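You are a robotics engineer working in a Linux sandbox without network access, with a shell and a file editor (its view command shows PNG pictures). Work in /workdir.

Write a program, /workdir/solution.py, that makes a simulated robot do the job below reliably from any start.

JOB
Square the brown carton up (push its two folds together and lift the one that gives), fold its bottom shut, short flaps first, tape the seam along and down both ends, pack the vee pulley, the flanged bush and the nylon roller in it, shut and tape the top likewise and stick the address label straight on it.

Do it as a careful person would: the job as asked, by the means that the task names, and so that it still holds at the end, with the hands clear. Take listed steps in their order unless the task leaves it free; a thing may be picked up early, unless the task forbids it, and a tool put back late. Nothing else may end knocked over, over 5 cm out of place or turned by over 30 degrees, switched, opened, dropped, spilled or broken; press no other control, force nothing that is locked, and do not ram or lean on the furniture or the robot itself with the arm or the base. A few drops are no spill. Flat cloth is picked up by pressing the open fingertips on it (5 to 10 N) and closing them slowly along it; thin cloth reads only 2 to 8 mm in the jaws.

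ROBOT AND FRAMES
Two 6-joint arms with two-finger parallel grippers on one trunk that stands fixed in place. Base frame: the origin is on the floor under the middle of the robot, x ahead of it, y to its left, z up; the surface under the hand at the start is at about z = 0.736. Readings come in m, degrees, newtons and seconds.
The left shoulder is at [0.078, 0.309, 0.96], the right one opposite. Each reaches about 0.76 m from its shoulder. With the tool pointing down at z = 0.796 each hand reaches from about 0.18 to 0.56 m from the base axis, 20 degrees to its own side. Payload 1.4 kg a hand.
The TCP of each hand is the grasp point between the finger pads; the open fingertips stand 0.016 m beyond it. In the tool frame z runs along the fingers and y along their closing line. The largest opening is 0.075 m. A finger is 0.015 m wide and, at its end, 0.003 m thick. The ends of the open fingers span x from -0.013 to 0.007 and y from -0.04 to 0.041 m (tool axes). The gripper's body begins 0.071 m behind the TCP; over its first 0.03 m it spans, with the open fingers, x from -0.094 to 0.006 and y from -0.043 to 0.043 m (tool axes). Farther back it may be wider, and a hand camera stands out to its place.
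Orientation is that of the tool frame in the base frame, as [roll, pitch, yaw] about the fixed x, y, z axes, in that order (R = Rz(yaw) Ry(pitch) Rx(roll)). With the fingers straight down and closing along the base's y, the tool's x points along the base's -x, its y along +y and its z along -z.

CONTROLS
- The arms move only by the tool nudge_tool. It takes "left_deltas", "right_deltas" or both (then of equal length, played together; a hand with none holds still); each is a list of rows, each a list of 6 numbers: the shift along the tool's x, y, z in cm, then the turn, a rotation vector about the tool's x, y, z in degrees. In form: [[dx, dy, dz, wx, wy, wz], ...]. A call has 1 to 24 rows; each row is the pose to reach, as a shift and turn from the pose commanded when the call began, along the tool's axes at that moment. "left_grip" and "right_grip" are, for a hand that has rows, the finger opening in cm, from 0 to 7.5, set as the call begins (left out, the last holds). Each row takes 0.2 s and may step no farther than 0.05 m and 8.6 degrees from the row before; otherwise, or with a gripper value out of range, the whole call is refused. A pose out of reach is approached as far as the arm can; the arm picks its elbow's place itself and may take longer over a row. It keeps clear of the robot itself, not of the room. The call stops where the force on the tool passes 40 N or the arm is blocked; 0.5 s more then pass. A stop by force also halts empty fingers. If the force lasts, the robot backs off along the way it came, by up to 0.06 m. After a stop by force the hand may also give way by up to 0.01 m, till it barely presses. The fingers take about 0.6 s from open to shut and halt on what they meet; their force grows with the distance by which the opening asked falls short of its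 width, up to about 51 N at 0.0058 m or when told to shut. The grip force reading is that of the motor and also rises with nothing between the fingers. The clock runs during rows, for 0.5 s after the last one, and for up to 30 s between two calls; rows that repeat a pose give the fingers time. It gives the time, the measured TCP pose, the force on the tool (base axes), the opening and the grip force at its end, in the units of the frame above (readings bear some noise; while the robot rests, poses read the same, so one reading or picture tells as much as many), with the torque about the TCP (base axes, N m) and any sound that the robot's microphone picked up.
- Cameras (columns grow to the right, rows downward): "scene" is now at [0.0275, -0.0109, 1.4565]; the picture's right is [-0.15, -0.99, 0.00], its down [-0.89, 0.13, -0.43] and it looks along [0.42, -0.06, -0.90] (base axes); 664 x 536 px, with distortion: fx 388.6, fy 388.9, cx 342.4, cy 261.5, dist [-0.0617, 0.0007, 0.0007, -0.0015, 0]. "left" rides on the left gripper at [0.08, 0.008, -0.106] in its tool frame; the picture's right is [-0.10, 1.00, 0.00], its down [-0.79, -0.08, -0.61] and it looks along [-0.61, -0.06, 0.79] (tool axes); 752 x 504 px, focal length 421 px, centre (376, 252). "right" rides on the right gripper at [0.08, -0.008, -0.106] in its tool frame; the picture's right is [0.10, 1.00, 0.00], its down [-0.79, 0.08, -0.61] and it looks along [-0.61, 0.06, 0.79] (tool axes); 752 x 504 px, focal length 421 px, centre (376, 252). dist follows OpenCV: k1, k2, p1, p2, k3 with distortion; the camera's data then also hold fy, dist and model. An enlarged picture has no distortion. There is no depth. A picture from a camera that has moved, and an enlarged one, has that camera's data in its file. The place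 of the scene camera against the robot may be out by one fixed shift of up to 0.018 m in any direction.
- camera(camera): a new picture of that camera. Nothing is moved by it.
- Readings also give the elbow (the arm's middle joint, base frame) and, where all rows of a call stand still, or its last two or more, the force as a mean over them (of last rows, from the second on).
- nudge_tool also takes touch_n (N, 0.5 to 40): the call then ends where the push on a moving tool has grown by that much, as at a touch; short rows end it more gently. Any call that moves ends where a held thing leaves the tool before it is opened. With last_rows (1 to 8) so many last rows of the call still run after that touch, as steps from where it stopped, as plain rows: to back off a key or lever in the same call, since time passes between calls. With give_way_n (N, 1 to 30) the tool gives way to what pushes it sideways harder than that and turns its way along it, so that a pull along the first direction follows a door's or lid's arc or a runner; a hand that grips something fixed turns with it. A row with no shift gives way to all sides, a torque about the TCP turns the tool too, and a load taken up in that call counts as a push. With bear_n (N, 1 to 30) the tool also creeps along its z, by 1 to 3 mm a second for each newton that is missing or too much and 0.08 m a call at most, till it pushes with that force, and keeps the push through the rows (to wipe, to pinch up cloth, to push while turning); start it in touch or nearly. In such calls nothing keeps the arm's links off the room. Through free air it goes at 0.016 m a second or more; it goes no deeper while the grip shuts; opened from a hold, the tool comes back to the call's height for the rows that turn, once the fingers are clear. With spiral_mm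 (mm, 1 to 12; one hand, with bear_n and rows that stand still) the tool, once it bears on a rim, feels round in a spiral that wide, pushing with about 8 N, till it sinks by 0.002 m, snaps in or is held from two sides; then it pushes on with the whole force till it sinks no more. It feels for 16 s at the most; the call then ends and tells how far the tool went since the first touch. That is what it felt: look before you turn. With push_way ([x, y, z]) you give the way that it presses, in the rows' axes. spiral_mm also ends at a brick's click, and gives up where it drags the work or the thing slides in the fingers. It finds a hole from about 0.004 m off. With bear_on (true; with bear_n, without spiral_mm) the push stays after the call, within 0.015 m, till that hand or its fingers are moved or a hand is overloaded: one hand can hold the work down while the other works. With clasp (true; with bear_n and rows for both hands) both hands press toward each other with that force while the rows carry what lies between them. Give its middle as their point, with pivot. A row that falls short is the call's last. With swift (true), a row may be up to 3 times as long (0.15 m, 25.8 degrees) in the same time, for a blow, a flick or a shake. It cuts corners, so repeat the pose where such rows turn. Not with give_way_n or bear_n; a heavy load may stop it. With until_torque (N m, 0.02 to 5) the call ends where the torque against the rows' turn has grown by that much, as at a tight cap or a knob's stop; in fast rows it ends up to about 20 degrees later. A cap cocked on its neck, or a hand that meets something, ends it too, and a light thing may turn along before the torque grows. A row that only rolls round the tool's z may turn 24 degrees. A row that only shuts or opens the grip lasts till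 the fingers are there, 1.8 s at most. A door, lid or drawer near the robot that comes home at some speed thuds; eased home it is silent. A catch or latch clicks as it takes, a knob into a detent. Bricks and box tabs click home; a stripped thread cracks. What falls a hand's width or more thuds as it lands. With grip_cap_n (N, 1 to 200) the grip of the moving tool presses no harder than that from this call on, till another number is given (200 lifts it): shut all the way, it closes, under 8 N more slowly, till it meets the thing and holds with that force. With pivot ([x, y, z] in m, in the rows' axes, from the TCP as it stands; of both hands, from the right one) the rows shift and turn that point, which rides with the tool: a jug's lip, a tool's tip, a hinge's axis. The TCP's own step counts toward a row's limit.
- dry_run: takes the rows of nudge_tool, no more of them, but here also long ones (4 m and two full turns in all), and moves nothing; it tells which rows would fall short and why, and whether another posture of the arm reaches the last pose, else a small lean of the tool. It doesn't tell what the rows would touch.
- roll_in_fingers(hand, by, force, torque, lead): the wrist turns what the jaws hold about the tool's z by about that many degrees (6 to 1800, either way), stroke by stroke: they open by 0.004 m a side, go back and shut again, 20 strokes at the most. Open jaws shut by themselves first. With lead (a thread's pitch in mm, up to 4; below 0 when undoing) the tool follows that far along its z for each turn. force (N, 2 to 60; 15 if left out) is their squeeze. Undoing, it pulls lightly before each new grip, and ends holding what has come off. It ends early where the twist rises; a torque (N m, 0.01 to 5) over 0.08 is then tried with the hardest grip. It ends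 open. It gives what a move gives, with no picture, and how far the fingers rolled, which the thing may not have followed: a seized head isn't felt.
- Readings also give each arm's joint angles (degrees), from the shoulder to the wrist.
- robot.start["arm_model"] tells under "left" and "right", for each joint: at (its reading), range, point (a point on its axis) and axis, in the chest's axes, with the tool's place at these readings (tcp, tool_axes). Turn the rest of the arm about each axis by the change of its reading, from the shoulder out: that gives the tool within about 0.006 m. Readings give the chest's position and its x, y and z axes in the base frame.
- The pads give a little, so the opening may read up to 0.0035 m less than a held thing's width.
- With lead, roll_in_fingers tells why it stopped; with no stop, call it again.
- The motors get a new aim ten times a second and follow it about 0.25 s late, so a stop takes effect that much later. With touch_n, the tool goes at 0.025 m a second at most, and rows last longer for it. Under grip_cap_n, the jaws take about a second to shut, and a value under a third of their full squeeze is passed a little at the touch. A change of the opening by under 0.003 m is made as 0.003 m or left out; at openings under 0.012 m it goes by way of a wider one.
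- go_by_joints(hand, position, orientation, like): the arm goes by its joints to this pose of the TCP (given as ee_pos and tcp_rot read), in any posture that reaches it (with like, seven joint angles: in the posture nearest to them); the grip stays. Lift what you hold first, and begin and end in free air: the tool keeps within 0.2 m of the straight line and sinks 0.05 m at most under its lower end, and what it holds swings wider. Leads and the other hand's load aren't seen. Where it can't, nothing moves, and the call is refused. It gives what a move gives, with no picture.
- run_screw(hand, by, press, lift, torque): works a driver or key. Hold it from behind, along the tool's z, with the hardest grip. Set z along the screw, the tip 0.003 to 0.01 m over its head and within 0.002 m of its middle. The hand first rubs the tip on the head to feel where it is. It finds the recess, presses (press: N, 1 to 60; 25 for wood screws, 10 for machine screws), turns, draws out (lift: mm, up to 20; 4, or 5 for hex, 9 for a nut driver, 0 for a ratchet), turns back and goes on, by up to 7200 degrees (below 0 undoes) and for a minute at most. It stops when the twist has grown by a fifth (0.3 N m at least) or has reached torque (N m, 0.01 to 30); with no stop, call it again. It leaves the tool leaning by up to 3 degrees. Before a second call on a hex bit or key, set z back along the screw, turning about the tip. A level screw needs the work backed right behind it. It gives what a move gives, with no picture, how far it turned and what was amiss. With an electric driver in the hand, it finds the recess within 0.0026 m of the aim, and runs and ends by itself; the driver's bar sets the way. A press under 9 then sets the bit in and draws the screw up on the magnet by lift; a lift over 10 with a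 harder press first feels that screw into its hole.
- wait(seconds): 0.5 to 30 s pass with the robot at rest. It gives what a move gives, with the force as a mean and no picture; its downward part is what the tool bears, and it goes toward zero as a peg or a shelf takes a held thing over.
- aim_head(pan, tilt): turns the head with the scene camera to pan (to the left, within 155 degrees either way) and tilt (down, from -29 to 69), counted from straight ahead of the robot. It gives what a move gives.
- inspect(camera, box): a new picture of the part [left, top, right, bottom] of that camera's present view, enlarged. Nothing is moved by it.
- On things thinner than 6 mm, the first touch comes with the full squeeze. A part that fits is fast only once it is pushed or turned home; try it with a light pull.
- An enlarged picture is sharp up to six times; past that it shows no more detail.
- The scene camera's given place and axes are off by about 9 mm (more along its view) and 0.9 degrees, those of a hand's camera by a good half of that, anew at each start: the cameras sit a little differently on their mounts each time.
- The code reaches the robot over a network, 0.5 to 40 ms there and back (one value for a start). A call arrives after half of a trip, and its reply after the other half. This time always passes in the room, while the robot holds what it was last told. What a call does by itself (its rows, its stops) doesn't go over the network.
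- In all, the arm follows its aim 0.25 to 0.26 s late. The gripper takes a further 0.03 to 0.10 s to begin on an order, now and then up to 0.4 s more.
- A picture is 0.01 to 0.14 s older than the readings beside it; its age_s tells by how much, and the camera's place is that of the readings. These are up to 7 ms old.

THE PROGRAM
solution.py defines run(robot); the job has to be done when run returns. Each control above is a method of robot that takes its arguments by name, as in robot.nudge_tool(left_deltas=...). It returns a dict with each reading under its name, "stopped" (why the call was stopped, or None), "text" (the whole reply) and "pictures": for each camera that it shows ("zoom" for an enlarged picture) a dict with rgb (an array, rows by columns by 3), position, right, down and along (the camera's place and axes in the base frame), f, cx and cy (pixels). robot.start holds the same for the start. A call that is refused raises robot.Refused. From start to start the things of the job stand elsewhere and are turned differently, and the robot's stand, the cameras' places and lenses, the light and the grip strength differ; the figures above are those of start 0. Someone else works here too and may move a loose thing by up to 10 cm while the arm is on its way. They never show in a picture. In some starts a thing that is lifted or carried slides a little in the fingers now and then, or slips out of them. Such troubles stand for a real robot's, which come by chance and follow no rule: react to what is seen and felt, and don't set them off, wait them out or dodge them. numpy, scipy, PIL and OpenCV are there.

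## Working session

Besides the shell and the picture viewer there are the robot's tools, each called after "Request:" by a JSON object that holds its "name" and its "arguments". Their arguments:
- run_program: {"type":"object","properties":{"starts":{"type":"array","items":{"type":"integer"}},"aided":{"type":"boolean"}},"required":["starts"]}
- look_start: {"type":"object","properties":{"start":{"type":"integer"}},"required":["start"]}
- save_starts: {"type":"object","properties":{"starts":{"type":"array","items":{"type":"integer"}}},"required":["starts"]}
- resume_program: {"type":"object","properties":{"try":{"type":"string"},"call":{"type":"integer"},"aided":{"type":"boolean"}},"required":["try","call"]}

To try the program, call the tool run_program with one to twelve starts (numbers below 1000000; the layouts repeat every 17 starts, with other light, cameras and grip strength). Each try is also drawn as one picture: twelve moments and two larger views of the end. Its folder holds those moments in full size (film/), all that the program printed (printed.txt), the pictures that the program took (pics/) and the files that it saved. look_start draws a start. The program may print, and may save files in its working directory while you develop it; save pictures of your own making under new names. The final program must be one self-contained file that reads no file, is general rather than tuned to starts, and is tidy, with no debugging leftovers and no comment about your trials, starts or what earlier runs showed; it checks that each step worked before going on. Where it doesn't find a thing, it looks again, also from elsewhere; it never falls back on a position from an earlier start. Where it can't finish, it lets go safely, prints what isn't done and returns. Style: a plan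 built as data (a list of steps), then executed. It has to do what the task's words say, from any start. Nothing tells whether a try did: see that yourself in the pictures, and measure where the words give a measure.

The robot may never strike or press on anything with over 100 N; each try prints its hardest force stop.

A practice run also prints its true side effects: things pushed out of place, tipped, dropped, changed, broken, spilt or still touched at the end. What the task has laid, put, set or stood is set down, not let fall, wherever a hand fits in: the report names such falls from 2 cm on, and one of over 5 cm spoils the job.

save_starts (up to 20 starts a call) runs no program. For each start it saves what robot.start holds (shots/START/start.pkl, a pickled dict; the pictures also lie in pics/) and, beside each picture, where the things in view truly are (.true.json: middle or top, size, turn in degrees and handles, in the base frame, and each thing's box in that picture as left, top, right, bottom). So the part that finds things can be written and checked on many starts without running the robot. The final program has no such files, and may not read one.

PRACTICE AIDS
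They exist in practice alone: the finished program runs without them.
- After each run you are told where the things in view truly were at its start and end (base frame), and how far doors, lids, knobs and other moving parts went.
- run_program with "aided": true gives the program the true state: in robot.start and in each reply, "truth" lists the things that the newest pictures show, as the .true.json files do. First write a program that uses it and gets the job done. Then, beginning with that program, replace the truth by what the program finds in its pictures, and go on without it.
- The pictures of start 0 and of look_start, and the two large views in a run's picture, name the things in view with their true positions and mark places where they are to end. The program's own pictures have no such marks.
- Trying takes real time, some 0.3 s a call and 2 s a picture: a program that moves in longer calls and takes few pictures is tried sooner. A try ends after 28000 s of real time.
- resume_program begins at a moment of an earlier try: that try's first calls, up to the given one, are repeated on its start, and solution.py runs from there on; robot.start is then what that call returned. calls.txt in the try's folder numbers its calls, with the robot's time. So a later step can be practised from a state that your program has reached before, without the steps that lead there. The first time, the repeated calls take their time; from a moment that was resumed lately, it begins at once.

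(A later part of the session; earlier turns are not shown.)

```bash
cd /workdir && cat src/kin.py src/motion.py
```

```text
import copy

import cv2
import numpy as np
from scipy.optimize import least_squares, minimize
from scipy.sparse.csgraph import dijkstra
from scipy.spatial.transform import Rotation as Rot

# ---------------------------------------------------------------- geometry

EX, EY, UP = np.eye(3)
EZ = UP
TCP, TIP = np.zeros(3), np.array([0.0, 0.0, 0.014])
CUBE = np.array([[x, y, z] for x in (-1, 1) for y in (-1, 1) for z in (-1, 1)])
RING = np.array([[np.cos(a), np.sin(a), 0] for a in np.arange(24) * np.pi / 12])


def unit(v):
    v = np.asarray(v, float)
    return v / np.linalg.norm(v)


def cos(deg):
    return np.cos(np.radians(deg))


def sin(deg):
    return np.sin(np.radians(deg))


def heading(deg):
    return np.array([cos(deg), sin(deg), 0.0])


def azimuth(v):
    return np.degrees(np.arctan2(v[1], v[0]))


def wrap(deg, period=360):
    return (deg + period / 2) % period - period / 2


def cross(a, b):
    return a[..., [1, 2, 0]] * b[..., [2, 0, 1]] - a[..., [2, 0, 1]] * b[..., [1, 2, 0]]


def turn(axis, deg):
    """Rotation matrix about an axis."""
    x, y, z = unit(axis)
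    K = np.array([[0, -z, y], [z, 0, -x], [-y, x, 0]])
    return np.eye(3) + sin(deg) * K + (1 - cos(deg)) * K @ K


def rotvec(R):
    return Rot.from_matrix(R).as_rotvec()


def tilted(degrees):
    """Rotation matrix for a rotation vector in degrees."""
    return Rot.from_rotvec(np.radians(degrees)).as_matrix()


def frame(z, x):
    """Axes with the third along z and the first as near to x as can be."""
    z = unit(z)
    x = unit(np.asarray(x, float) - z * np.dot(x, z))
    return np.column_stack([x, cross(z, x), z])


def blend(a, b, t):
    """The pose that lies the share t of the way from pose a to pose b."""
    return a[0] + t * (b[0] - a[0]), Rot.from_rotvec(t * rotvec(b[1] @ a[1].T)).as_matrix() @ a[1]


def apart(a, b):
    """Distance (m) and angle (degrees) between two poses."""
    return np.linalg.norm(a[0] - b[0]), np.degrees(np.arccos(np.clip((np.sum(a[1] * b[1]) - 1) / 2, -1, 1)))


class Obstacles:
    """A set of rounded boxes: (centre, axes, half sizes, radius)."""

    def __init__(self, boxes):
        self.centre, self.axes, self.half, self.radius = (np.array(part, float) for part in zip(*boxes))

    def gaps(self, points):
        """The distance from each point to each box."""
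        x, y, z = (np.abs(points @ axis - np.sum(self.centre.T * axis, axis=0)) - half for axis, half in zip(self.axes.T, self.half.T))
        outside = np.sqrt(np.maximum(x, 0) ** 2 + np.maximum(y, 0) ** 2 + np.maximum(z, 0) ** 2)
        return outside + np.minimum(np.maximum(np.maximum(x, y), z), 0) - self.radius

    def distance(self, points):
        """For each point, the distance to the nearest box and the way away from it."""
        gaps = self.gaps(points)
        near = gaps.argmin(axis=1)
        local = np.einsum("pi,pij->pj", points - self.centre[near], self.axes[near])
        over = np.abs(local) - self.half[near]
        outside = np.linalg.norm(np.maximum(over, 0), axis=1, keepdims=True)
        way = np.where(outside > 0, np.maximum(over, 0) / np.maximum(outside, 1e-9), np.eye(3)[over.argmax(axis=1)])
        return gaps.min(axis=1), np.einsum("pij,pj->pi", self.axes[near], way * np.sign(local))


def box(centre, axes, half, radius=0.0):
    return centre, axes, half, radius


def ball(centre, radius):
    return centre, np.eye(3), np.zeros(3), radius


def block(low, high):
    return box(np.add(low, high) / 2, np.eye(3), np.subtract(high, low) / 2)


def corners(centre, axes, half, radius=0.0):
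    return centre + (CUBE * np.add(half, radius)) @ axes.T


def drum(foot, radius, height):
    """Points round both ends of an upright cylinder."""
    return foot + np.vstack([radius * RING, radius * RING + height * UP])


# ---------------------------------------------------------------- the arm


class Arm:
    """Kinematics and shape of one arm, from the model that the robot gives."""

    LIVE = [0, 1, 3, 4, 5, 6]
    UPRIGHT = np.array([0.0, 0, 90, 90, 90, 0])
    LEVERS = np.array([1.0, 1, 0.9, 0.5, 0.5, 0.3])
    FRICTION = np.array([0.2, 0.6, 0.4, 0.5, 0.45, 0.4])
    STIFFNESS = np.array([80.0, 80, 80, 10, 10, 10])

    def __init__(self, model, chest):
        self.at, self.range, point, axis = (np.array(model[key], float)[self.LIVE] for key in ("at", "range", "point", "axis"))
        tool = Rot.from_matrix(np.array(model["tool_axes"]).T).as_matrix()
        self._set(np.array(model["tcp"]) + chest, tool, point + chest, np.array([unit(a) for a in axis]))
        self._set(*self.chain(self.UPRIGHT)[:4])
        self.at = self.UPRIGHT

    def _set(self, tcp, tool, point, axis):
        self.tcp, self.tool, self.point, self.axis = tcp, tool, point, axis
        self.K = np.array([[[0, -z, y], [z, 0, -x], [-y, x, 0]] for x, y, z in axis])
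        self.KK = self.K @ self.K

    def bent(self, offsets, tilts):
        """This arm with its joints' zeros and axes off by so many degrees."""
        arm = copy.copy(self)
        arm.at = self.at - offsets
        arm._set(self.tcp, self.tool, self.point, np.array([unit(a) for a in self.axis + np.radians(tilts)]))
        return arm

    def chain(self, q):
        """Tool place and axes, the joints' points and axes, and how each link has turned."""
        a = np.radians(np.asarray(q) - self.at)[:, None, None]
        steps = np.eye(3) + np.sin(a) * self.K + (1 - np.cos(a)) * self.KK
        R, t = np.eye(3), np.zeros(3)
        points, axes, turns = np.empty((6, 3)), np.empty((6, 3)), np.empty((6, 3, 3))
        for i in range(6):
            points[i], axes[i] = R @ self.point[i] + t, R @ self.axis[i]
            turns[i] = R = R @ steps[i]
            t = points[i] - R @ self.point[i]
        return R @ self.tcp + t, R @ self.tool, points, axes, turns

    def fk(self, q):
        return self.chain(q)[:2]

    def jac(self, q):
        p, R, points, axes, _ = self.chain(q)
        return p, R, np.vstack([cross(axes, p - points).T, axes.T])

    def ik(self, p, R, q, margin=1.5):
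        """Joint angles near q for a tool pose, and what they miss it by (m)."""
        lo, hi = self.range[:, 0] + margin, self.range[:, 1] - margin
        q = np.clip(q, lo, hi)
        for _ in range(40):
            p0, R0, J = self.jac(q)
            e = np.r_[p - p0, 0.1 * rotvec(R @ R0.T)]
            miss = np.linalg.norm(e)
            if miss < 1e-5:
                break
            J[3:] *= 0.1
            pull = J.T @ e
            J[:, ((q <= lo) & (pull < 0)) | ((q >= hi) & (pull > 0))] = 0
            step = np.degrees(np.linalg.solve(J.T @ J + (1e-6 + 0.05 * miss ** 2) * np.eye(6), J.T @ e))
            new = np.clip(q + step * min(1, 20 / max(np.abs(step).max(), 1e-9)), lo, hi)
            if np.abs(new - q).max() < 1e-3:
                break
            q = new
        return q, miss

    def shape(self, gap, load=(), tips=True):
        """Balls that cover the arm and its load: the link of each, its place on the link, its radius."""
        finger = [(0.0, 0.002, 0.010, 0.005), (-0.004, 0.003, -0.006, 0.008)] if tips else []
        finger += [(-0.022, 0.002, -0.016, 0.009), (-0.004, 0.008, -0.028, 0.012), (-0.04, 0.006, -0.034, 0.012),
                   (-0.006, 0.023, -0.052, 0.013), (-0.04, 0.023, -0.052, 0.013), (-0.078, 0.006, -0.056, 0.013)]
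        tool = [(x, s * (gap / 2 + y), z, r) for x, y, z, r in finger for s in (1, -1)]
        tool += [(x, y, -0.072, 0.016) for x in (-0.009, -0.044, -0.079) for y in (-0.03, 0, 0.03)]
        tool += [(-0.044, 0, z, 0.033) for z in (-0.105, -0.135, -0.166)]
        tool += [(0.088, 0, -0.114, 0.019), (0.055, 0, -0.117, 0.01), (0.02, 0, -0.12, 0.01)] + list(load)
        balls = [(5, self.tcp + self.tool @ b[:3], b[3]) for b in tool]
        shoulder, elbow, wrist = self.point[1:4]
        balls += [(3, wrist + [x, 0, -0.074], 0.036) for x in (0.035, 0.07)] + [(3, wrist, 0.046)]
        balls += [(2, wrist - [x, 0, 0], r) for x, r in ((0.05, 0.036), (0.1, 0.036), (0.15, 0.042), (0.2, 0.055), (0.245, 0.07))]
        balls += [(1, shoulder + (elbow - shoulder) * t, r) for t, r in ((0.5, 0.05), (0.75, 0.055), (1.0, 0.065))]
        link, place, radius = (np.array(part) for part in zip(*balls))
        return link, place - self.point[link], radius

    def cover(self, chain, shape):
        link, place, _ = shape
        return chain[2][link] + np.einsum("bij,bj->bi", chain[4][link], place)

    def sweep(self, Q, shape):
        return np.array([self.cover(self.chain(q), shape) for q in Q])


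class Router:
    """Finds a way through free air between two postures, on a road map of random postures."""

    MARGIN = 0.03

    def __init__(self, arm, shape, boxes, start, end):
        self.arm, self.shape, self.obstacles = arm, shape, Obstacles(boxes)
        self.start, self.end = start, end
        self.anchors = arm.sweep([start, end], shape)
        self.slack = self.obstacles.gaps(self.anchors) - shape[2][:, None] - 0.002

    def free(self, Q):
        """Which postures keep the margin; near the two ends, less of it is asked."""
        centres = self.arm.sweep(Q, self.shape)
        need = self.MARGIN
        for anchor, slack in zip(self.anchors, self.slack):
            need = np.minimum(need, slack + 0.2 * np.linalg.norm(centres - anchor, axis=2, keepdims=True))
        return (self.obstacles.gaps(centres) - self.shape[2][:, None] >= need).all(axis=(1, 2))

    def postures(self, random, count):
        lo, hi = (self.arm.range + Planner.JOINT_ROOM[:, None] * [1, -1]).T
        near = []
        for q in (self.start, self.end):
            p, R = self.arm.fk(q)
            near += [self.arm.ik(p + far * way, R, q, 6)[0] for far in (0.05, 0.12) for way in (UP, -R[:, 2])]
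        line = self.start + random.random((count, 1)) * (self.end - self.start)
        line += random.random((count, 1)) ** 2 * (Arm.UPRIGHT - line) * [0, 1, 0.7, 0.3, 0.5, 0]
        Q = np.vstack([near, np.clip(line + random.normal(size=(count, 6)) * 25 * random.random((count, 1)), lo, hi)])
        return np.vstack([self.start, self.end, Q[self.free(Q)]])

    def joined(self, a, b):
        return self.free(np.linspace(a, b, 3 + int(np.linalg.norm((a - b) * Arm.LEVERS) / 2.5))[1:-1]).all()

    def solve(self):
        if self.joined(self.start, self.end):
            return [self.end]
        Q = self.postures(np.random.default_rng(0), 120)
        cost, checked = np.linalg.norm((Q[:, None] - Q) * Arm.LEVERS, axis=2) + 3, set()
        for _ in range(400):
            before, path = dijkstra(cost, indices=1, return_predecessors=True)[1], [0]
            if before[0] < 0:
                break
            while path[-1] != 1:
                path.append(before[path[-1]])
            for a, b in zip(path, path[1:]):
                if (a, b) not in checked and not self.joined(Q[a], Q[b]):
                    cost[a, b] = cost[b, a] = np.inf
                    break
                checked.add((a, b))
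            else:
                return list(Q[path[1:]])
        return None


class Goal:
    """A wish for one moment of a motion.

    The tool's point `local` is to lie at `point`. Each entry of `along` and
    `across` is (tool vector, room vector, weight in mm a degree): the two are
    to be parallel, or square to each other. `avoid` lists boxes to keep off.
    """

    def __init__(self, point=None, along=(), across=(), avoid=(), local=TIP, weight=3.0, fixed=None, force=(0, 0, 0)):
        self.point, self.along, self.across, self.avoid = point, list(along), list(across), list(avoid)
        self.local, self.weight, self.fixed, self.force = np.asarray(local, float), weight, fixed, np.asarray(force, float)


def oriented(R, weight):
    """Entries of Goal.along that ask for the tool axes R."""
    return [(axis, R @ axis, weight * 0.7) for axis in np.eye(3)]


class Planner:
    """Finds joint angles for a list of goals by least squares."""

    MARGIN = 0.008
    JOINT_ROOM = np.array([6, 6, 8, 7, 9, 5])

    def __init__(self, arm, shape, goals, boxes, smooth=0.03, margin=MARGIN):
        self.arm, self.shape, self.goals, self.smooth, self.margin = arm, shape, goals, smooth, margin
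        self.obstacles = [Obstacles(list(boxes) + goal.avoid) for goal in goals]

    def terms(self, q, goal, obstacles):
        """Misses (mm) at one goal, and how they change with each joint (per degree)."""
        chain = p, R, points, axes, _ = self.arm.chain(q)
        mm, misses, rows = np.radians(1000), [], []
        if goal.fixed is not None:
            return 20 * (q - goal.fixed), 20 * np.eye(6)
        if goal.point is not None:
            at = p + R @ goal.local
            misses.append(1000 * goal.weight * (at - goal.point))
            rows.append(mm * goal.weight * cross(axes, at - points).T)
        for own, way, weight in goal.along:
            misses.append(np.degrees(weight) * (R @ own - way))
            rows.append(weight * cross(axes, R @ own).T)
        for own, way, weight in goal.across:
            misses.append([np.degrees(weight) * (R @ own) @ way])
            rows.append([weight * cross(axes, R @ own) @ way])
        centres = self.arm.cover(chain, self.shape)
        dist, away = obstacles.distance(centres)
        depth = self.shape[2] + self.margin - dist
        hit = depth > 0
        if hit.any():
            moves = np.einsum("bji,bi->bj", cross(axes, centres[hit, None] - points), away[hit])
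            misses.append(1500 * depth[hit])
            rows.append(-1.5 * mm * moves * (np.arange(6) <= self.shape[0][hit, None]))
        beyond = q - np.clip(q, self.arm.range[:, 0] + self.JOINT_ROOM, self.arm.range[:, 1] - self.JOINT_ROOM)
        return np.concatenate(misses + [4 * beyond]), np.vstack(rows + [4 * np.diag(beyond != 0)])

    def system(self, Q, which):
        n = len(Q)
        D = np.kron(np.diff(np.eye(n), axis=0), np.eye(6)) * self.smooth
        H = D.T @ D
        g = H @ Q.ravel()
        cost = g @ Q.ravel()
        for i, k in enumerate(which):
            r, J = self.terms(Q[i], self.goals[k], self.obstacles[k])
            H[6 * i:6 * i + 6, 6 * i:6 * i + 6] += J.T @ J
            g[6 * i:6 * i + 6] += J.T @ r
            cost += r @ r
        return cost, H, g

    def refine(self, Q, which=None, rounds=60):
        which = range(len(Q)) if which is None else which
        Q, damping = np.array(Q, float), 0.3
        cost, H, g = self.system(Q, which)
        for _ in range(rounds):
            step = np.linalg.solve(H + damping * np.eye(len(g)), -g).reshape(Q.shape)
            trial = np.clip(Q + step, self.arm.range[:, 0] + 2, self.arm.range[:, 1] - 2)
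            got = self.system(trial, which)
            if got[0] < cost:
                done = cost - got[0] < 1e-4 * cost + 1e-3 and damping < 0.01
                Q, (cost, H, g), damping = trial, got, damping / 4
                if done:
                    break
            else:
                damping = damping * 6 + 1e-4
                if damping > 1e4:
                    break
        return Q, cost

    def solve(self, seed=None):
        """Best joint angles for all goals, from the seed or else from several postures that face the middle goal."""
        n = len(self.goals)
        if seed is None:
            first = n // 2
            facing = azimuth(self.goals[first].point - self.arm.point[0]) * self.arm.axis[0][2]
            seeds = [[facing, 20, 110, 10, 90, roll] for roll in (0, 80, -80)]
        else:
            first, seeds = 0, [seed]
        tried, best = [], None
        for q in seeds:
            Q = np.zeros((n, 6))
            Q[first] = self.refine([q], [first])[0][0]
            if any(np.abs(Q[first] - other).max() < 5 for other in tried):
                continue
            tried.append(Q[first].copy())
            for k in list(range(first + 1, n)) + list(range(first - 1, -1, -1)):
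                Q[k] = self.refine([Q[k - 1 if k > first else k + 1]], [k], 15)[0][0]
            got = self.refine(Q)
            if best is None or got[1] < best[1]:
                best = got
        return best

    def faults(self, Q):
        """The worst miss of a goal's point and the deepest reach into an obstacle (m)."""
        miss, depth = 0.0, -1.0
        for q, goal, obstacles in zip(Q, self.goals, self.obstacles):
            if goal.fixed is None:
                chain = self.arm.chain(q)
                depth = max(depth, (self.shape[2] - obstacles.distance(self.arm.cover(chain, self.shape))[0]).max())
                if goal.point is not None:
                    miss = max(miss, np.linalg.norm(chain[0] + chain[1] @ goal.local - goal.point))
        return miss, depth
# ---------------------------------------------------------------- moving

OPEN = 0.075


class Failed(Exception):
    """A step did not work out."""


class Hand:
    """One arm's readings and what it was last told.

    `stated` is the arm as the robot believes it to be, `arm` as the cameras show it to be.
    """

    def __init__(self, name, start):
        self.name = name
        self.side = 1 if name == "left" else -1
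        self.arm = self.stated = Arm(start["arm_model"][name], np.array(start["chest position"]))
        self.read(start)
        self.aim, self.lead, self.opening = self.q, np.zeros(6), self.gap
        self.load, self.burden = [], (0 * UP, TCP)

    def read(self, reply):
        self.q = np.array(reply[self.name + "_joint angles"], float)[Arm.LIVE]
        self.force = np.array(reply[self.name + "_ft_force"], float)
        self.gap = float(reply[self.name + "_finger_gap"])

    def within(self, q):
        return np.clip(q, *(self.arm.range + [2.5, -2.5]).T)

    def rows(self, track):
        """Rows for nudge_tool that take the aim along the track; each joint is led on by what its friction holds it back."""
        start = last = self.stated.fk(self.aim + self.lead)
        rows = []
        for q in track:
            wanted = np.clip(self.lead + q - self.aim, -Arm.FRICTION, Arm.FRICTION)
            for share in (1, 0.5, 0.25, 0):
                lead = self.lead + share * (wanted - self.lead)
                pose = self.stated.fk(q + lead)
                if np.all(np.array(apart(last, pose)) < [0.049, 8.4]):
                    break
            self.aim, self.lead, last = q, lead, pose
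            rows.append(np.r_[100 * start[1].T @ (pose[0] - start[0]), np.degrees(rotvec(start[1].T @ pose[1]))].tolist())
        return rows

    def place(self, local=TIP):
        p, R = self.arm.fk(self.q)
        return p + R @ local

    def pushing(self, q, force, local=TIP):
        """The aim at which the soft joints stand at q while the tool's point pushes with that force."""
        p, R, points, axes, _ = self.arm.chain(q)
        return q + np.degrees(cross(axes, p + R @ local - points) @ force / Arm.STIFFNESS)

    def balls(self, q=None, room=0.015):
        shape = self.arm.shape(self.opening, self.load)
        centres = self.arm.cover(self.arm.chain(self.q if q is None else q), shape)
        return [ball(c, r + room) for c, r in zip(centres, shape[2])]


class Rig:
    """Both arms, moved by joint angles."""

    def __init__(self, robot):
        self.robot = robot
        self.left, self.right = self.hands = Hand("left", robot.start), Hand("right", robot.start)
        self.sounds = []

    def other(self, hand):
        return self.right if hand is self.left else self.left

    def note(self, reply):
        self.left.read(reply)
        self.right.read(reply)
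        self.sounds += [str(reply["heard"])] if reply.get("heard") else []
        return reply

    def wait(self, seconds):
        self.note(self.robot.wait(seconds=seconds))

    def play(self, tracks, grips=None, **options):
        """Send equally long lists of joint angles, one entry a row. Gives why it stopped, if it did."""
        for first in range(0, len(next(iter(tracks.values()))), 24):
            args = dict(options)
            for hand, track in tracks.items():
                args[hand.name + "_deltas"] = hand.rows(track[first:first + 24])
                if grips and hand in grips and first == 0:
                    hand.opening = grips[hand]
                    args[hand.name + "_grip"] = 100 * grips[hand]
            reply = self.note(self.robot.nudge_tool(**args))
            short = [h for h in tracks if any(key.startswith(h.name + " hand out of reach") for key in reply)]
            for hand in tracks:
                if reply["stopped"]:
                    hand.aim, hand.lead = hand.q, np.zeros(6)
                elif hand in short:
                    self.settle(hand)
            if reply["stopped"] or short:
                return reply["stopped"] or "out of reach"
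        return None

    def settle(self, hand):
        """Make the arm's present pose its aim."""
        hand.aim, hand.lead = hand.within(hand.q), np.zeros(6)
        p, R = hand.stated.fk(hand.aim)
        try:
            self.note(self.robot.go_by_joints(hand=hand.name, position=p.tolist(), like=np.insert(hand.aim, 2, 0).tolist(),
                                              orientation=Rot.from_matrix(R).as_euler("xyz", degrees=True).tolist()))
        except self.robot.Refused:
            pass

    def tracks(self, ways, step, swing):
        """Cut lists of joint angles into rows of at most so many metres and degrees; the hands keep in step."""
        legs = max(len(way) for way in ways.values())
        ways = {h: [h.aim] + [h.within(way[min(i, len(way) - 1)]) for i in range(legs)] for h, way in ways.items()}
        tracks = {h: [] for h in ways}
        for i in range(legs):
            n, excess = 1, 1.0
            while True:
                n = int(np.ceil(n * excess))
                part = {h: np.linspace(way[i], way[i + 1], n + 1) for h, way in ways.items()}
                poses = [[h.arm.fk(q) for q in qs] for h, qs in part.items()]
                excess = max(max(d / step, a / swing) for ps in poses for d, a in map(apart, ps, ps[1:]))
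                if excess <= 1:
                    break
            for h in ways:
                tracks[h] += list(part[h][1:])
        return tracks

    def follow(self, ways, step=0.03, swing=7.0, grips=None, rest=0, **options):
        """Go through lists of joint angles, then stand still for `rest` rows."""
        return self.play({h: track + track[-1:] * rest for h, track in self.tracks(ways, step, swing).items()}, grips, **options)

    def grip(self, hand, gap, **options):
        return self.play({hand: [hand.aim]}, {hand: gap}, **options)

    def plan(self, hand, goals, boxes, gap=None, seed=None, tips=False, **options):
        """Aims for the joints at which the hand meets the goals and pushes with their forces."""
        planner = Planner(hand.arm, hand.arm.shape(hand.opening if gap is None else gap, hand.load, tips), goals, boxes, **options)
        Q = planner.solve(seed)[0]
        miss, depth = planner.faults(Q)
        plan_note(hand, planner, Q, miss, depth)  #D
        if miss > 0.008 or depth > 0.003:
            raise Failed(f"the {hand.name} hand has no room or no reach")
        return np.array([hand.pushing(q, goal.force, goal.local) + hand.pushing(q, *hand.burden) - q for q, goal in zip(Q, goals)])

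    def shifted(self, hand, *shifts):
        """Joint angles that take the hand from where it is by these shifts, keeping its attitude as far as it can."""
        p, R = hand.arm.fk(hand.q)
        goals = [Goal(p + shift, oriented(R, 0.5), local=TCP, weight=1.0) for shift in shifts]
        return [hand.pushing(q, *hand.burden) for q in Planner(hand.arm, hand.arm.shape(0), goals, [ball(-UP, 0)]).solve(hand.q)[0]]

    def routes(self, targets, boxes, gaps):
        """Ways for the hands to go one after the other, in the order given."""
        at, ways = {h: h.q for h in (self.left, self.right)}, {}
        for hand, q in targets.items():
            other = self.other(hand)
            shape = hand.arm.shape(gaps.get(hand, hand.opening), hand.load)
            ways[hand] = Router(hand.arm, shape, boxes + other.balls(at[other], 0.01), hand.q, q).solve()
            if ways[hand] is None:
                return None
            at[hand] = q
        return ways

    def travel(self, targets, boxes, grips=None):
        """Take the hands through free air to the given joint angles; fingers shut on setting off and open on arriving."""
        closing = {h: gap for h, gap in (grips or {}).items() if gap < h.opening}
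        opening = {h: gap for h, gap in (grips or {}).items() if gap > h.opening}
        ways = self.routes(targets, boxes, closing)
        if ways is None and len(targets) > 1:
            ways = self.routes(dict(reversed(targets.items())), boxes, closing)
        if ways is None:
            raise Failed("no free way for the arm")
        turns = [ways]
        if len(ways) > 1 and min(self.between(*qs) for qs in zip(*map(self.tracks(ways, 0.03, 8).get, (self.left, self.right)))) < 0.04:
            turns = [{hand: way} for hand, way in ways.items()]
        for moving in turns:
            if self.follow(moving, step=0.04, swing=7.0, grips=closing):
                raise Failed("the arm was stopped on its way")
        if opening:
            self.play({h: [h.aim] for h in opening}, opening)

    def between(self, left, right):
        """The room between the two arms at these postures."""
        centres, radii = (np.array(part) for part in list(zip(*self.right.balls(right, 0)))[::3])
        return (Obstacles(self.left.balls(left, 0)).gaps(centres).min(axis=1) - radii).min()
```

```bash
cd /workdir && cat src/cam.py src/eyes.py src/things.py
```

```text
# ---------------------------------------------------------------- pictures


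class View:
    """A picture with its camera's data."""

    def __init__(self, picture):
        self.rgb = np.asarray(picture["rgb"])
        self.place = np.array(picture["position"], float)
        self.axes = Rot.from_matrix(np.column_stack([picture[key] for key in ("right", "down", "along")])).as_matrix()
        self.K = np.array([[picture["f"], 0, picture["cx"]], [0, picture.get("fy", picture["f"]), picture["cy"]], [0, 0, 1.0]])
        self.dist = np.array(picture.get("dist", np.zeros(5)), float)

    def posed(self, place, axes):
        view = copy.copy(self)
        view.place, view.axes = place, axes
        return view

    def pixel(self, points):
        c = (np.asarray(points, float) - self.place) @ self.axes
        depth = np.maximum(c[..., 2], 0.002)
        x, y = c[..., 0] / depth, c[..., 1] / depth
        if self.dist.any():
            k1, k2, p1, p2, k3 = self.dist
            r2 = np.minimum(x * x + y * y, 3.0)
            k = 1 + r2 * (k1 + r2 * (k2 + r2 * k3)) + (r2 < 3) * 2 * (p1 * y + p2 * x)
            x, y = x * k + p2 * r2, y * k + p1 * r2
        return np.stack([self.K[0, 0] * x + self.K[0, 2], self.K[1, 1] * y + self.K[1, 2]], axis=-1)

    def ray(self, pixels):
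        pixels = np.asarray(pixels, float)
        xy = cv2.undistortPoints(pixels.reshape(-1, 1, 2), self.K, self.dist).reshape(-1, 2)
        return (np.column_stack([xy, np.ones(len(xy))]) @ self.axes.T).reshape(pixels.shape[:-1] + (3,))

    def at_height(self, pixels, z):
        way = self.ray(pixels)
        return self.place + way * ((z - self.place[2]) / way[..., 2:])

    def sample(self, points, image=None):
        """What the picture, or an image made from it, shows at a grid of points; zero outside it."""
        at = np.clip(self.pixel(points), -10, 1e4).astype(np.float32)
        return cv2.remap(self.rgb if image is None else image, at[..., 0], at[..., 1], cv2.INTER_LINEAR)

    def outline(self, hulls):
        """A mask of what these convex bodies cover."""
        mask = np.zeros(self.rgb.shape[:2], np.uint8)
        for hull in hulls:
            cv2.fillConvexPoly(mask, cv2.convexHull(np.round(16 * np.clip(self.pixel(hull), -3000, 3000)).astype(np.int32)), 1, shift=4)
        return mask

    def behind(self, balls):
        """A mask of what these balls hide."""
        hulls = []
        for centre, _, _, radius in balls:
            if (centre - self.place) @ self.axes[:, 2] > radius + 0.005:
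                hulls.append(centre + radius * RING @ frame(centre - self.place, self.axes[:, 0]).T)
        return self.outline(hulls) > 0


class Chart:
    """A level grid of points, to see pictures from above."""

    def __init__(self, height, step=0.00125, x=(0.95, 0.15), y=(0.4, -0.85)):
        self.step, self.corner = step, np.array([x[0], y[0], height])
        self.points = self.point(np.dstack(np.meshgrid(np.arange((y[0] - y[1]) / step), np.arange((x[0] - x[1]) / step))))

    def point(self, pixels):
        return self.corner - self.step * np.asarray(pixels, float) @ [EY, EX]

    def patches(self, mask):
        """The rims of the mask's patches, the largest first."""
        rims = cv2.findContours(mask.astype(np.uint8), cv2.RETR_EXTERNAL, cv2.CHAIN_APPROX_NONE)[0]
        return [self.point(rim[:, 0]) for rim in sorted(rims, key=cv2.contourArea, reverse=True)]


def oblong(points):
    """Middle, heading, length and width of the least rectangle round level points."""
    middle, sides, angle = cv2.minAreaRect(1000 * points[:, :2].astype(np.float32))
    return np.r_[np.divide(middle, 1000), points[0, 2]], angle + 90 * (sides[0] < sides[1]), max(sides) / 1000, min(sides) / 1000


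def blur(image, sigma):
    return cv2.GaussianBlur(image.astype(np.float32), (0, 0), sigma)


def grown(mask, pixels):
    """The mask widened by so many pixels, or narrowed if below zero."""
    disc = cv2.getStructuringElement(cv2.MORPH_ELLIPSE, (2 * abs(pixels) + 1,) * 2)
    return (cv2.dilate if pixels > 0 else cv2.erode)(mask.astype(np.uint8), disc) > 0


def tones(rgb, sigma=1.0):
    """Logarithms of brightness, of red against green and of green against blue."""
    red, green, blue = np.log(blur(rgb, sigma) + 4).transpose(2, 0, 1)
    return np.dstack([green, red - green, green - blue])


class Colours:
    """What each pixel of a picture looks like, judged against the tones of the table's wood."""

    def __init__(self, rgb, wood):
        self.light, red, yellow = (tones(rgb) - wood).transpose(2, 0, 1)
        self.warmth = red + yellow
        self.wood = (np.abs(self.light) < 0.7) & (np.abs(red) < 0.05) & (yellow > -0.05) & (yellow < 0.09)
        self.grey = self.warmth < -0.09
        self.red = red - yellow > 0.3
        self.brown = (red > 0.075) & (self.warmth > 0.16) & ~self.red
        self.orange = (self.warmth > 0.42) & ~self.red
        self.white = self.grey & (self.light > 0.1)
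# ---------------------------------------------------------------- the cameras


def grain(rgb, wood):
    """The fine pattern of the wood in a picture from above, and where there is wood."""
    mask = grown(grown(Colours(rgb, wood).wood, 1), -6).astype(np.float32)
    light = np.log(rgb.sum(axis=2) + 12.0) * mask
    fine, coarse = (blur(light, sigma) / (blur(mask, sigma) + 1e-6) for sigma in (0.9, 4))
    return np.clip(fine - coarse, -0.06, 0.06) * mask, mask


def match_grain(seen, known, reach, half=18):
    """Pairs of pixels at which two pictures from above show the same piece of wood."""
    (pattern, mask), pairs, edge = seen, [], half + reach
    other, wood = (np.pad(part, edge) for part in known)
    other += (1 - wood) * np.random.default_rng(0).normal(0, 0.012, wood.shape)
    for row, col in half + half * np.argwhere(cv2.blur(mask, (2 * half,) * 2)[half:-half:half, half:-half:half] > 0.8):
        piece = pattern[row - half:row + half, col - half:col + half]
        score = cv2.matchTemplate(other[row:row + 2 * edge, col:col + 2 * edge], piece, cv2.TM_CCOEFF_NORMED)
        _, best, _, (x, y) = cv2.minMaxLoc(score)
        if best > 0.55 and 0 < x < 2 * reach and 0 < y < 2 * reach:
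            fine = [(a - c) / (2 * (a - 2 * b + c) - 1e-9) for a, b, c in (score[y, x - 1:x + 2], score[y - 1:y + 2, x])]
            pairs.append([col, row, col + x - reach + fine[0], row + y - reach + fine[1]])
    pairs = np.array(pairs).reshape(-1, 2, 2).transpose(1, 0, 2)
    if pairs.shape[1] < 12:
        return pairs[:, :0]
    agree = cv2.findHomography(pairs[0].copy(), pairs[1].copy(), cv2.RANSAC, 1.5)[1].ravel() > 0
    return pairs[:, agree & (agree.sum() >= 12)]


def tie_points(view, wood, chart, known):
    """Pixels of a hand's picture and the points of the chart that they show; none if the wood is not recognised."""
    def shifted(x):
        return view.posed(view.place + 0.02 * x[:3], tilted(4 * x[3:]) @ view.axes)

    guess, soft = view, blur(view.rgb, 0.8)
    for reach in (50, 8, 4):
        seen, same = match_grain(grain(guess.sample(chart.points, soft), wood), known, reach)
        pixels, points = guess.pixel(chart.point(seen)), chart.point(same)
        if not len(pixels):
            break
        guess = shifted(least_squares(lambda x: np.r_[(shifted(x).pixel(points) - pixels).ravel(), x], np.zeros(6), loss="soft_l1").x)
    return pixels[::1 + len(pixels) // 40], points[::1 + len(pixels) // 40]


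class Eyes:
    """The three cameras, with what is known of their true places and colours."""

    HEAD = {"pan": -15, "tilt": 55}
    FINGERTIPS = np.array([[0.004, -0.0395, 0.016], [0.004, 0.0395, 0.016]])

    def __init__(self, rig):
        self.rig, self.robot = rig, rig.robot
        self.shift, self.swing, self.mounts, self.wood, self.whole = np.zeros(3), np.eye(3), {}, {}, None
        for hand in rig.hands:
            (p, R), view = hand.arm.fk(hand.q), self.picture(hand.name)
            self.mounts[hand] = R.T @ (view.place - p), R.T @ view.axes

    def picture(self, camera):
        return View(self.robot.camera(camera=camera)["pictures"][camera])

    def aim(self, table):
        """Turn the head to the table and learn the colour of the wood."""
        self.rig.note(self.robot.aim_head(**self.HEAD))
        self.rig.wait(0.5)
        self.whole = self.picture("scene")
        self.wood[None] = np.median(tones(self.whole.sample(Chart(table, 0.003, (0.7, 0.35), (0.28, -0.75)).points)), axis=(0, 1))

    def look(self, middle=None, size=None):
        """A picture from the head, of everything or of so many metres round a point."""
        if middle is None:
            view = self.picture("scene")
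        else:
            whole, extent = self.corrected(self.whole), np.array(self.whole.rgb.shape[1::-1])
            half = extent / 2 * min(1, size * whole.K[0, 0] / ((middle - whole.place) @ whole.axes[:, 2]) / extent[0])
            at = np.clip(whole.pixel(middle), half, extent - half)
            view = View(self.robot.inspect(camera="scene", box=[int(n) for n in np.r_[at - half, at + half]])["pictures"]["zoom"])
        return self.corrected(view)

    def corrected(self, view):
        return view.posed(view.place + self.shift, self.swing @ view.axes)

    def mounted(self, view, hand, q):
        (p, R), (place, axes) = hand.arm.fk(q), self.mounts[hand]
        return view.posed(p + R @ place, R @ axes)

    def sight(self, middle=None, size=None, hand=None):
        """A picture from the head or from a hand, its colours, and where the arms may hide something."""
        self.rig.wait(0.5)
        view = self.mounted(self.picture(hand.name), hand, hand.q) if hand else self.look(middle, size)
        arms = [b for h in self.rig.hands for b in h.balls(room=0.005 if h is hand else 0.015)]
        return view, Colours(view.rgb, self.wood[hand]), view.behind(arms)

    def fingertips(self, hand, views):
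        """Where the hand's camera shows the two open fingertips: as the tops of what is dark in nearly all pictures."""
        dark = np.sort([tones(view.rgb)[..., 0] for view in views], axis=0)[-2] < self.wood[hand][0] - 0.55
        dark, found = np.argwhere(grown(grown(dark, -1), 1))[:, ::-1], []
        for expected in views[0].posed(*self.mounts[hand]).pixel(self.FINGERTIPS):
            near = dark[np.linalg.norm(dark - expected, axis=1) < 55]
            if not len(near):
                raise Failed(f"the {hand.name} camera does not show its fingers")
            top = near[:, 1].min()
            found.append([near[near[:, 1] <= top + 2, 0].mean(), top])
        return np.array(found)

    def calibrate(self, chart, above, shots):
        """Find the errors of cameras and joints from the wood that head and hands both saw. Gives the table's height."""
        known, ties, tips, stated = grain(above, self.wood[None]), [], {}, dict(self.mounts)
        for hand, taken in shots.items():
            seen = np.vstack([view.sample(chart.points)[known[1] > 0] for _, view in taken])
            self.wood[hand] = np.median(tones(seen[None, seen[:, 1] > 70])[0], axis=0)
            tips[hand] = self.fingertips(hand, [view for _, view in taken])
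            found = [(hand, q, view, *tie_points(view, self.wood[hand], chart, known)) for q, view in taken]
            found = [tie for tie in found if len(tie[3])]
            if len(found) < 4:
                raise Failed(f"the {hand.name} camera does not recognise the table")
            ties += found

        def misses(x):
            self.shift, self.swing, table = 0.012 * x[:3], tilted(0.9 * x[3:6]), chart.corner[2] + 0.007 * x[6]
            out, head = [x], self.whole.place + self.shift
            for hand, y in zip(shots, x[7:].reshape(2, -1)):
                hand.arm = hand.stated.bent(2 * y[:6], 0.3 * y[12:].reshape(6, 3))
                self.mounts[hand] = stated[hand][0] + 0.005 * y[6:9], tilted(0.5 * y[9:12]) @ stated[hand][1]
                out.append((shots[hand][0][1].posed(*self.mounts[hand]).pixel(self.FINGERTIPS) - tips[hand]).ravel() / 2)
            for hand, q, view, pixels, points in ties:
                rays = (points - self.whole.place) @ self.swing.T
                out.append((self.mounted(view, hand, q).pixel(head + rays * (table - head[2]) / rays[:, 2:]) - pixels).ravel() / 3)
            return np.concatenate(out)

        best = least_squares(misses, np.zeros(67), loss="cauchy", f_scale=3, max_nfev=25).x
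        if np.median(np.abs(misses(best))) > 0.6:
            raise Failed("the cameras do not agree")
        calib_note(self, best, misses(best), ties)  #D
        return chart.corner[2] + 0.007 * best[6]


class Fit:
    """Moves a thing's outline onto the pixels that look like it and off those that do not."""

    def __init__(self, *evidence):
        self.evidence = [(view, like.astype(np.uint8), (unlike & ~like).astype(np.uint8)) for view, like, unlike in evidence]

    def score(self, thing):
        hulls, total = thing.hulls(), 0
        for view, like, unlike in self.evidence:
            mask = view.outline(hulls)
            total += cv2.countNonZero(mask & like) - cv2.countNonZero(mask & unlike)
        return total

    def best(self, make, steps):
        """The best of the things that make(changes) gives; the search begins with changes of these sizes."""
        x = np.zeros(len(steps))
        for size in (1, -0.5, 0.2):
            options = {"initial_simplex": x + size * np.eye(len(x) + 1, len(x), -1), "xatol": 0.02, "fatol": 5, "maxfev": 80 * len(x)}
            x = minimize(lambda x: x @ x - self.score(make(x * steps)), x, method="Nelder-Mead", options=options).x
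        return make(x * steps)

    def agreement(self, thing):
        """How well the pixels along the outline bear it out, from -1 to 1, and the share of the thing that is in sight."""
        right, wrong, shown = 0, 0, 0.0
        for view, like, unlike in self.evidence:
            mask = view.outline(thing.hulls()) > 0
            inner, outer = grown(mask, -2) & ~grown(mask, -8), grown(mask, 8) & ~grown(mask, 2)
            right += int(like[inner].sum() + unlike[outer].sum())
            wrong += int(unlike[inner].sum() + like[outer].sum())
            shown = max(shown, like[mask].sum() / (mask.sum() + 1))
        return (right - wrong) / (right + wrong + 1), shown
# ---------------------------------------------------------------- the things

FRONT, RIGHT, BACK, LEFT = range(4)


class Carton:
    """The carton's place and state.

    Its axes run along the seam (u), across it (w) and toward the end that is
    being worked on (n). `skew` is the angle between the front and the left
    wall. `flaps` holds the angles of the four flaps at that end and of the
    four at the other: 0 is open, 90 shut.
    """

    LONG, SHORT, TALL, FLAP, BOARD = 0.21, 0.15, 0.096, 0.075, 0.0035
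    FLAT = 3.5

    def __init__(self, centre, axes, skew=90.0, flaps=np.zeros(8)):
        self.centre, self.axes, self.skew, self.flaps = np.array(centre, float), axes, skew, np.array(flaps, float)
        self.u, self.w, self.n = axes.T
        self.rim = self.centre + self.TALL / 2 * self.n
        self.across = self.u * cos(skew) + self.w * sin(skew)

    def but(self, **changes):
        return Carton(**{"centre": self.centre, "axes": self.axes, "skew": self.skew, "flaps": self.flaps, **changes})

    def folded(self, angles):
        """The carton with the flaps that are named at these angles."""
        return self.but(flaps=[angles.get(index, angle) for index, angle in enumerate(self.flaps)])

    def resting(self, height):
        return self.but(centre=self.centre + (height - np.vstack(self.hulls())[:, 2].min()) * UP)

    def wall(self, side):
        """A wall's middle, its inward normal and half its length."""
        sign = 1 if side in (FRONT, LEFT) else -1
        if side in (FRONT, BACK):
            return self.centre - sign * self.SHORT / 2 * self.across, sign * self.w, self.LONG / 2
        return self.centre - sign * self.LONG / 2 * self.u, sign * (self.u * sin(self.skew) - self.w * cos(self.skew)), self.SHORT / 2

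    def fold(self, sign):
        """The middle of the left (-1) or right (1) of the two edges along which the carton folds flat."""
        return self.centre + sign * (self.LONG * self.u + self.SHORT * self.across) / 2

    def flap(self, index, angle=None):
        """The middle of a flap's crease and the flap's axes: to its free edge, to its inside, along the crease."""
        middle, inward, _ = self.wall(index % 4)
        out = self.n if index < 4 else -self.n
        angle = self.flaps[index] if angle is None else angle
        axes = [out * cos(angle) + inward * sin(angle), inward * cos(angle) - out * sin(angle), cross(out, inward)]
        return middle + out * (self.TALL / 2 - 0.004 * (index % 2)), np.transpose(axes)

    def boxes(self):
        out = []
        for side in range(4):
            middle, _, half = self.wall(side)
            out.append(box(middle, self.flap(side, 0)[1], [self.TALL / 2, self.BOARD / 2, half]))
            for hinge, axes in (self.flap(side), self.flap(side + 4)):
                out.append(box(hinge + self.FLAP / 2 * axes[:, 0], axes, [self.FLAP / 2, self.BOARD / 2, half]))
        return out

    def hulls(self):
        return [corners(*panel) for panel in self.boxes()]


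class Thing:
    """A rigid thing with its own origin and axes. Where it stands on the table, its origin lies on the table."""

    def __init__(self, foot, axes=np.eye(3)):
        self.foot, self.axes = np.array(foot, float), axes

    def at(self, points):
        return self.foot + np.asarray(points) @ self.axes.T

    def placed(self, foot, axes=np.eye(3)):
        thing = copy.copy(self)
        thing.foot, thing.axes = np.array(foot, float), axes
        return thing

    def moved(self, change):
        """The thing shifted along x and y and, if there is a third number, turned by it."""
        return self.placed(self.foot + [*change[:2], 0], turn(UP, sum(change[2:])) @ self.axes)


class Leaflet(Thing):
    """The leaflet on its stand; x runs back from the middle of its lower edge."""

    def hulls(self):
        return [self.at([[x, y, z] for x, z in ((0, 0), (0.15, 0.265)) for y in (-0.21, 0.21)])]

    def boxes(self):
        board = box(self.at([0.075, 0, 0.132]), self.axes @ turn(EY, 29.5), [0.004, 0.21, 0.155])
        return [board, box(self.at([0.15, 0, 0.08]), self.axes, [0.05, 0.21, 0.08])]


class Label(Thing):
    """The address label on its feeder; x runs from the label's free end into the feeder."""

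    LENGTH, WIDTH, HEIGHT = 0.1, 0.062, 0.075

    def sheet(self):
        return box(self.at(self.HEIGHT * UP), self.axes, [self.LENGTH / 2, self.WIDTH / 2, 0])

    def feeder(self):
        return box(self.at([0.033, 0, self.HEIGHT / 2]), self.axes, [0.059, 0.06, self.HEIGHT / 2])

    def hulls(self):
        return [corners(*self.sheet())]

    def boxes(self):
        return [self.sheet(), self.feeder()]


class Part(Thing):
    """One of the things to pack: a stack of (radius, top), the height at which it is gripped, and the range of its colour's warmth."""

    PADS = np.array([-0.003, 0, 0.006])

    def __init__(self, stack, hold, warmth):
        super().__init__(np.zeros(3))
        self.stack, self.hold, self.warmth = stack, hold, warmth
        self.radius, self.height = stack[0][0], stack[-1][1]
        self.width = 2 * next(radius for radius, top in stack if top > hold)

    def hulls(self):
        return [self.at(drum(0, radius, top)) for radius, top in self.stack]

    def boxes(self):
        return [box(self.at(self.height / 2 * UP), self.axes, [0.3 * self.radius, 0.3 * self.radius, 0], 0.7 * self.radius)]


PARTS = {
    "vee pulley": Part([(0.027, 0.018), (0.013, 0.028)], 0.014, (-0.7, -0.23)),
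    "flanged bush": Part([(0.023, 0.005), (0.016, 0.03)], 0.021, (0.42, 2.0)),
    "nylon roller": Part([(0.022, 0.032)], 0.021, (-0.23, -0.09)),
}


class Gun(Thing):
    """The tape gun as it lies on its side; x runs to its nose."""

    GRIP = np.array([-0.05, -0.018, 0.023])
    ROLL = np.array([0.033, 0.010, 0.029])
    ROLLER = np.array([0.141, -0.050, 0.029])
    MASS = np.array([0.021, -0.005, 0.027])
    WEIGHT, ROLLER_RADIUS, HANDLE = 4.3, 0.012, 0.022
    BALLS = [(point, 0.032) for point in ROLL + 0.026 * RING[::4]] + [((x, -0.018, 0.029), 0.019) for x in (-0.08, -0.11, -0.14)]

    def hulls(self):
        handle = corners([-0.093, -0.018, 0.029], np.eye(3), [0.06, self.HANDLE / 2, 0.016])
        return [self.at(handle), self.at(drum(self.ROLL - 0.024 * UP, 0.052, 0.048))]

    def boxes(self):
        return [ball(self.at(point), radius) for point, radius in self.BALLS + [(self.ROLLER, 0.03)]]
```

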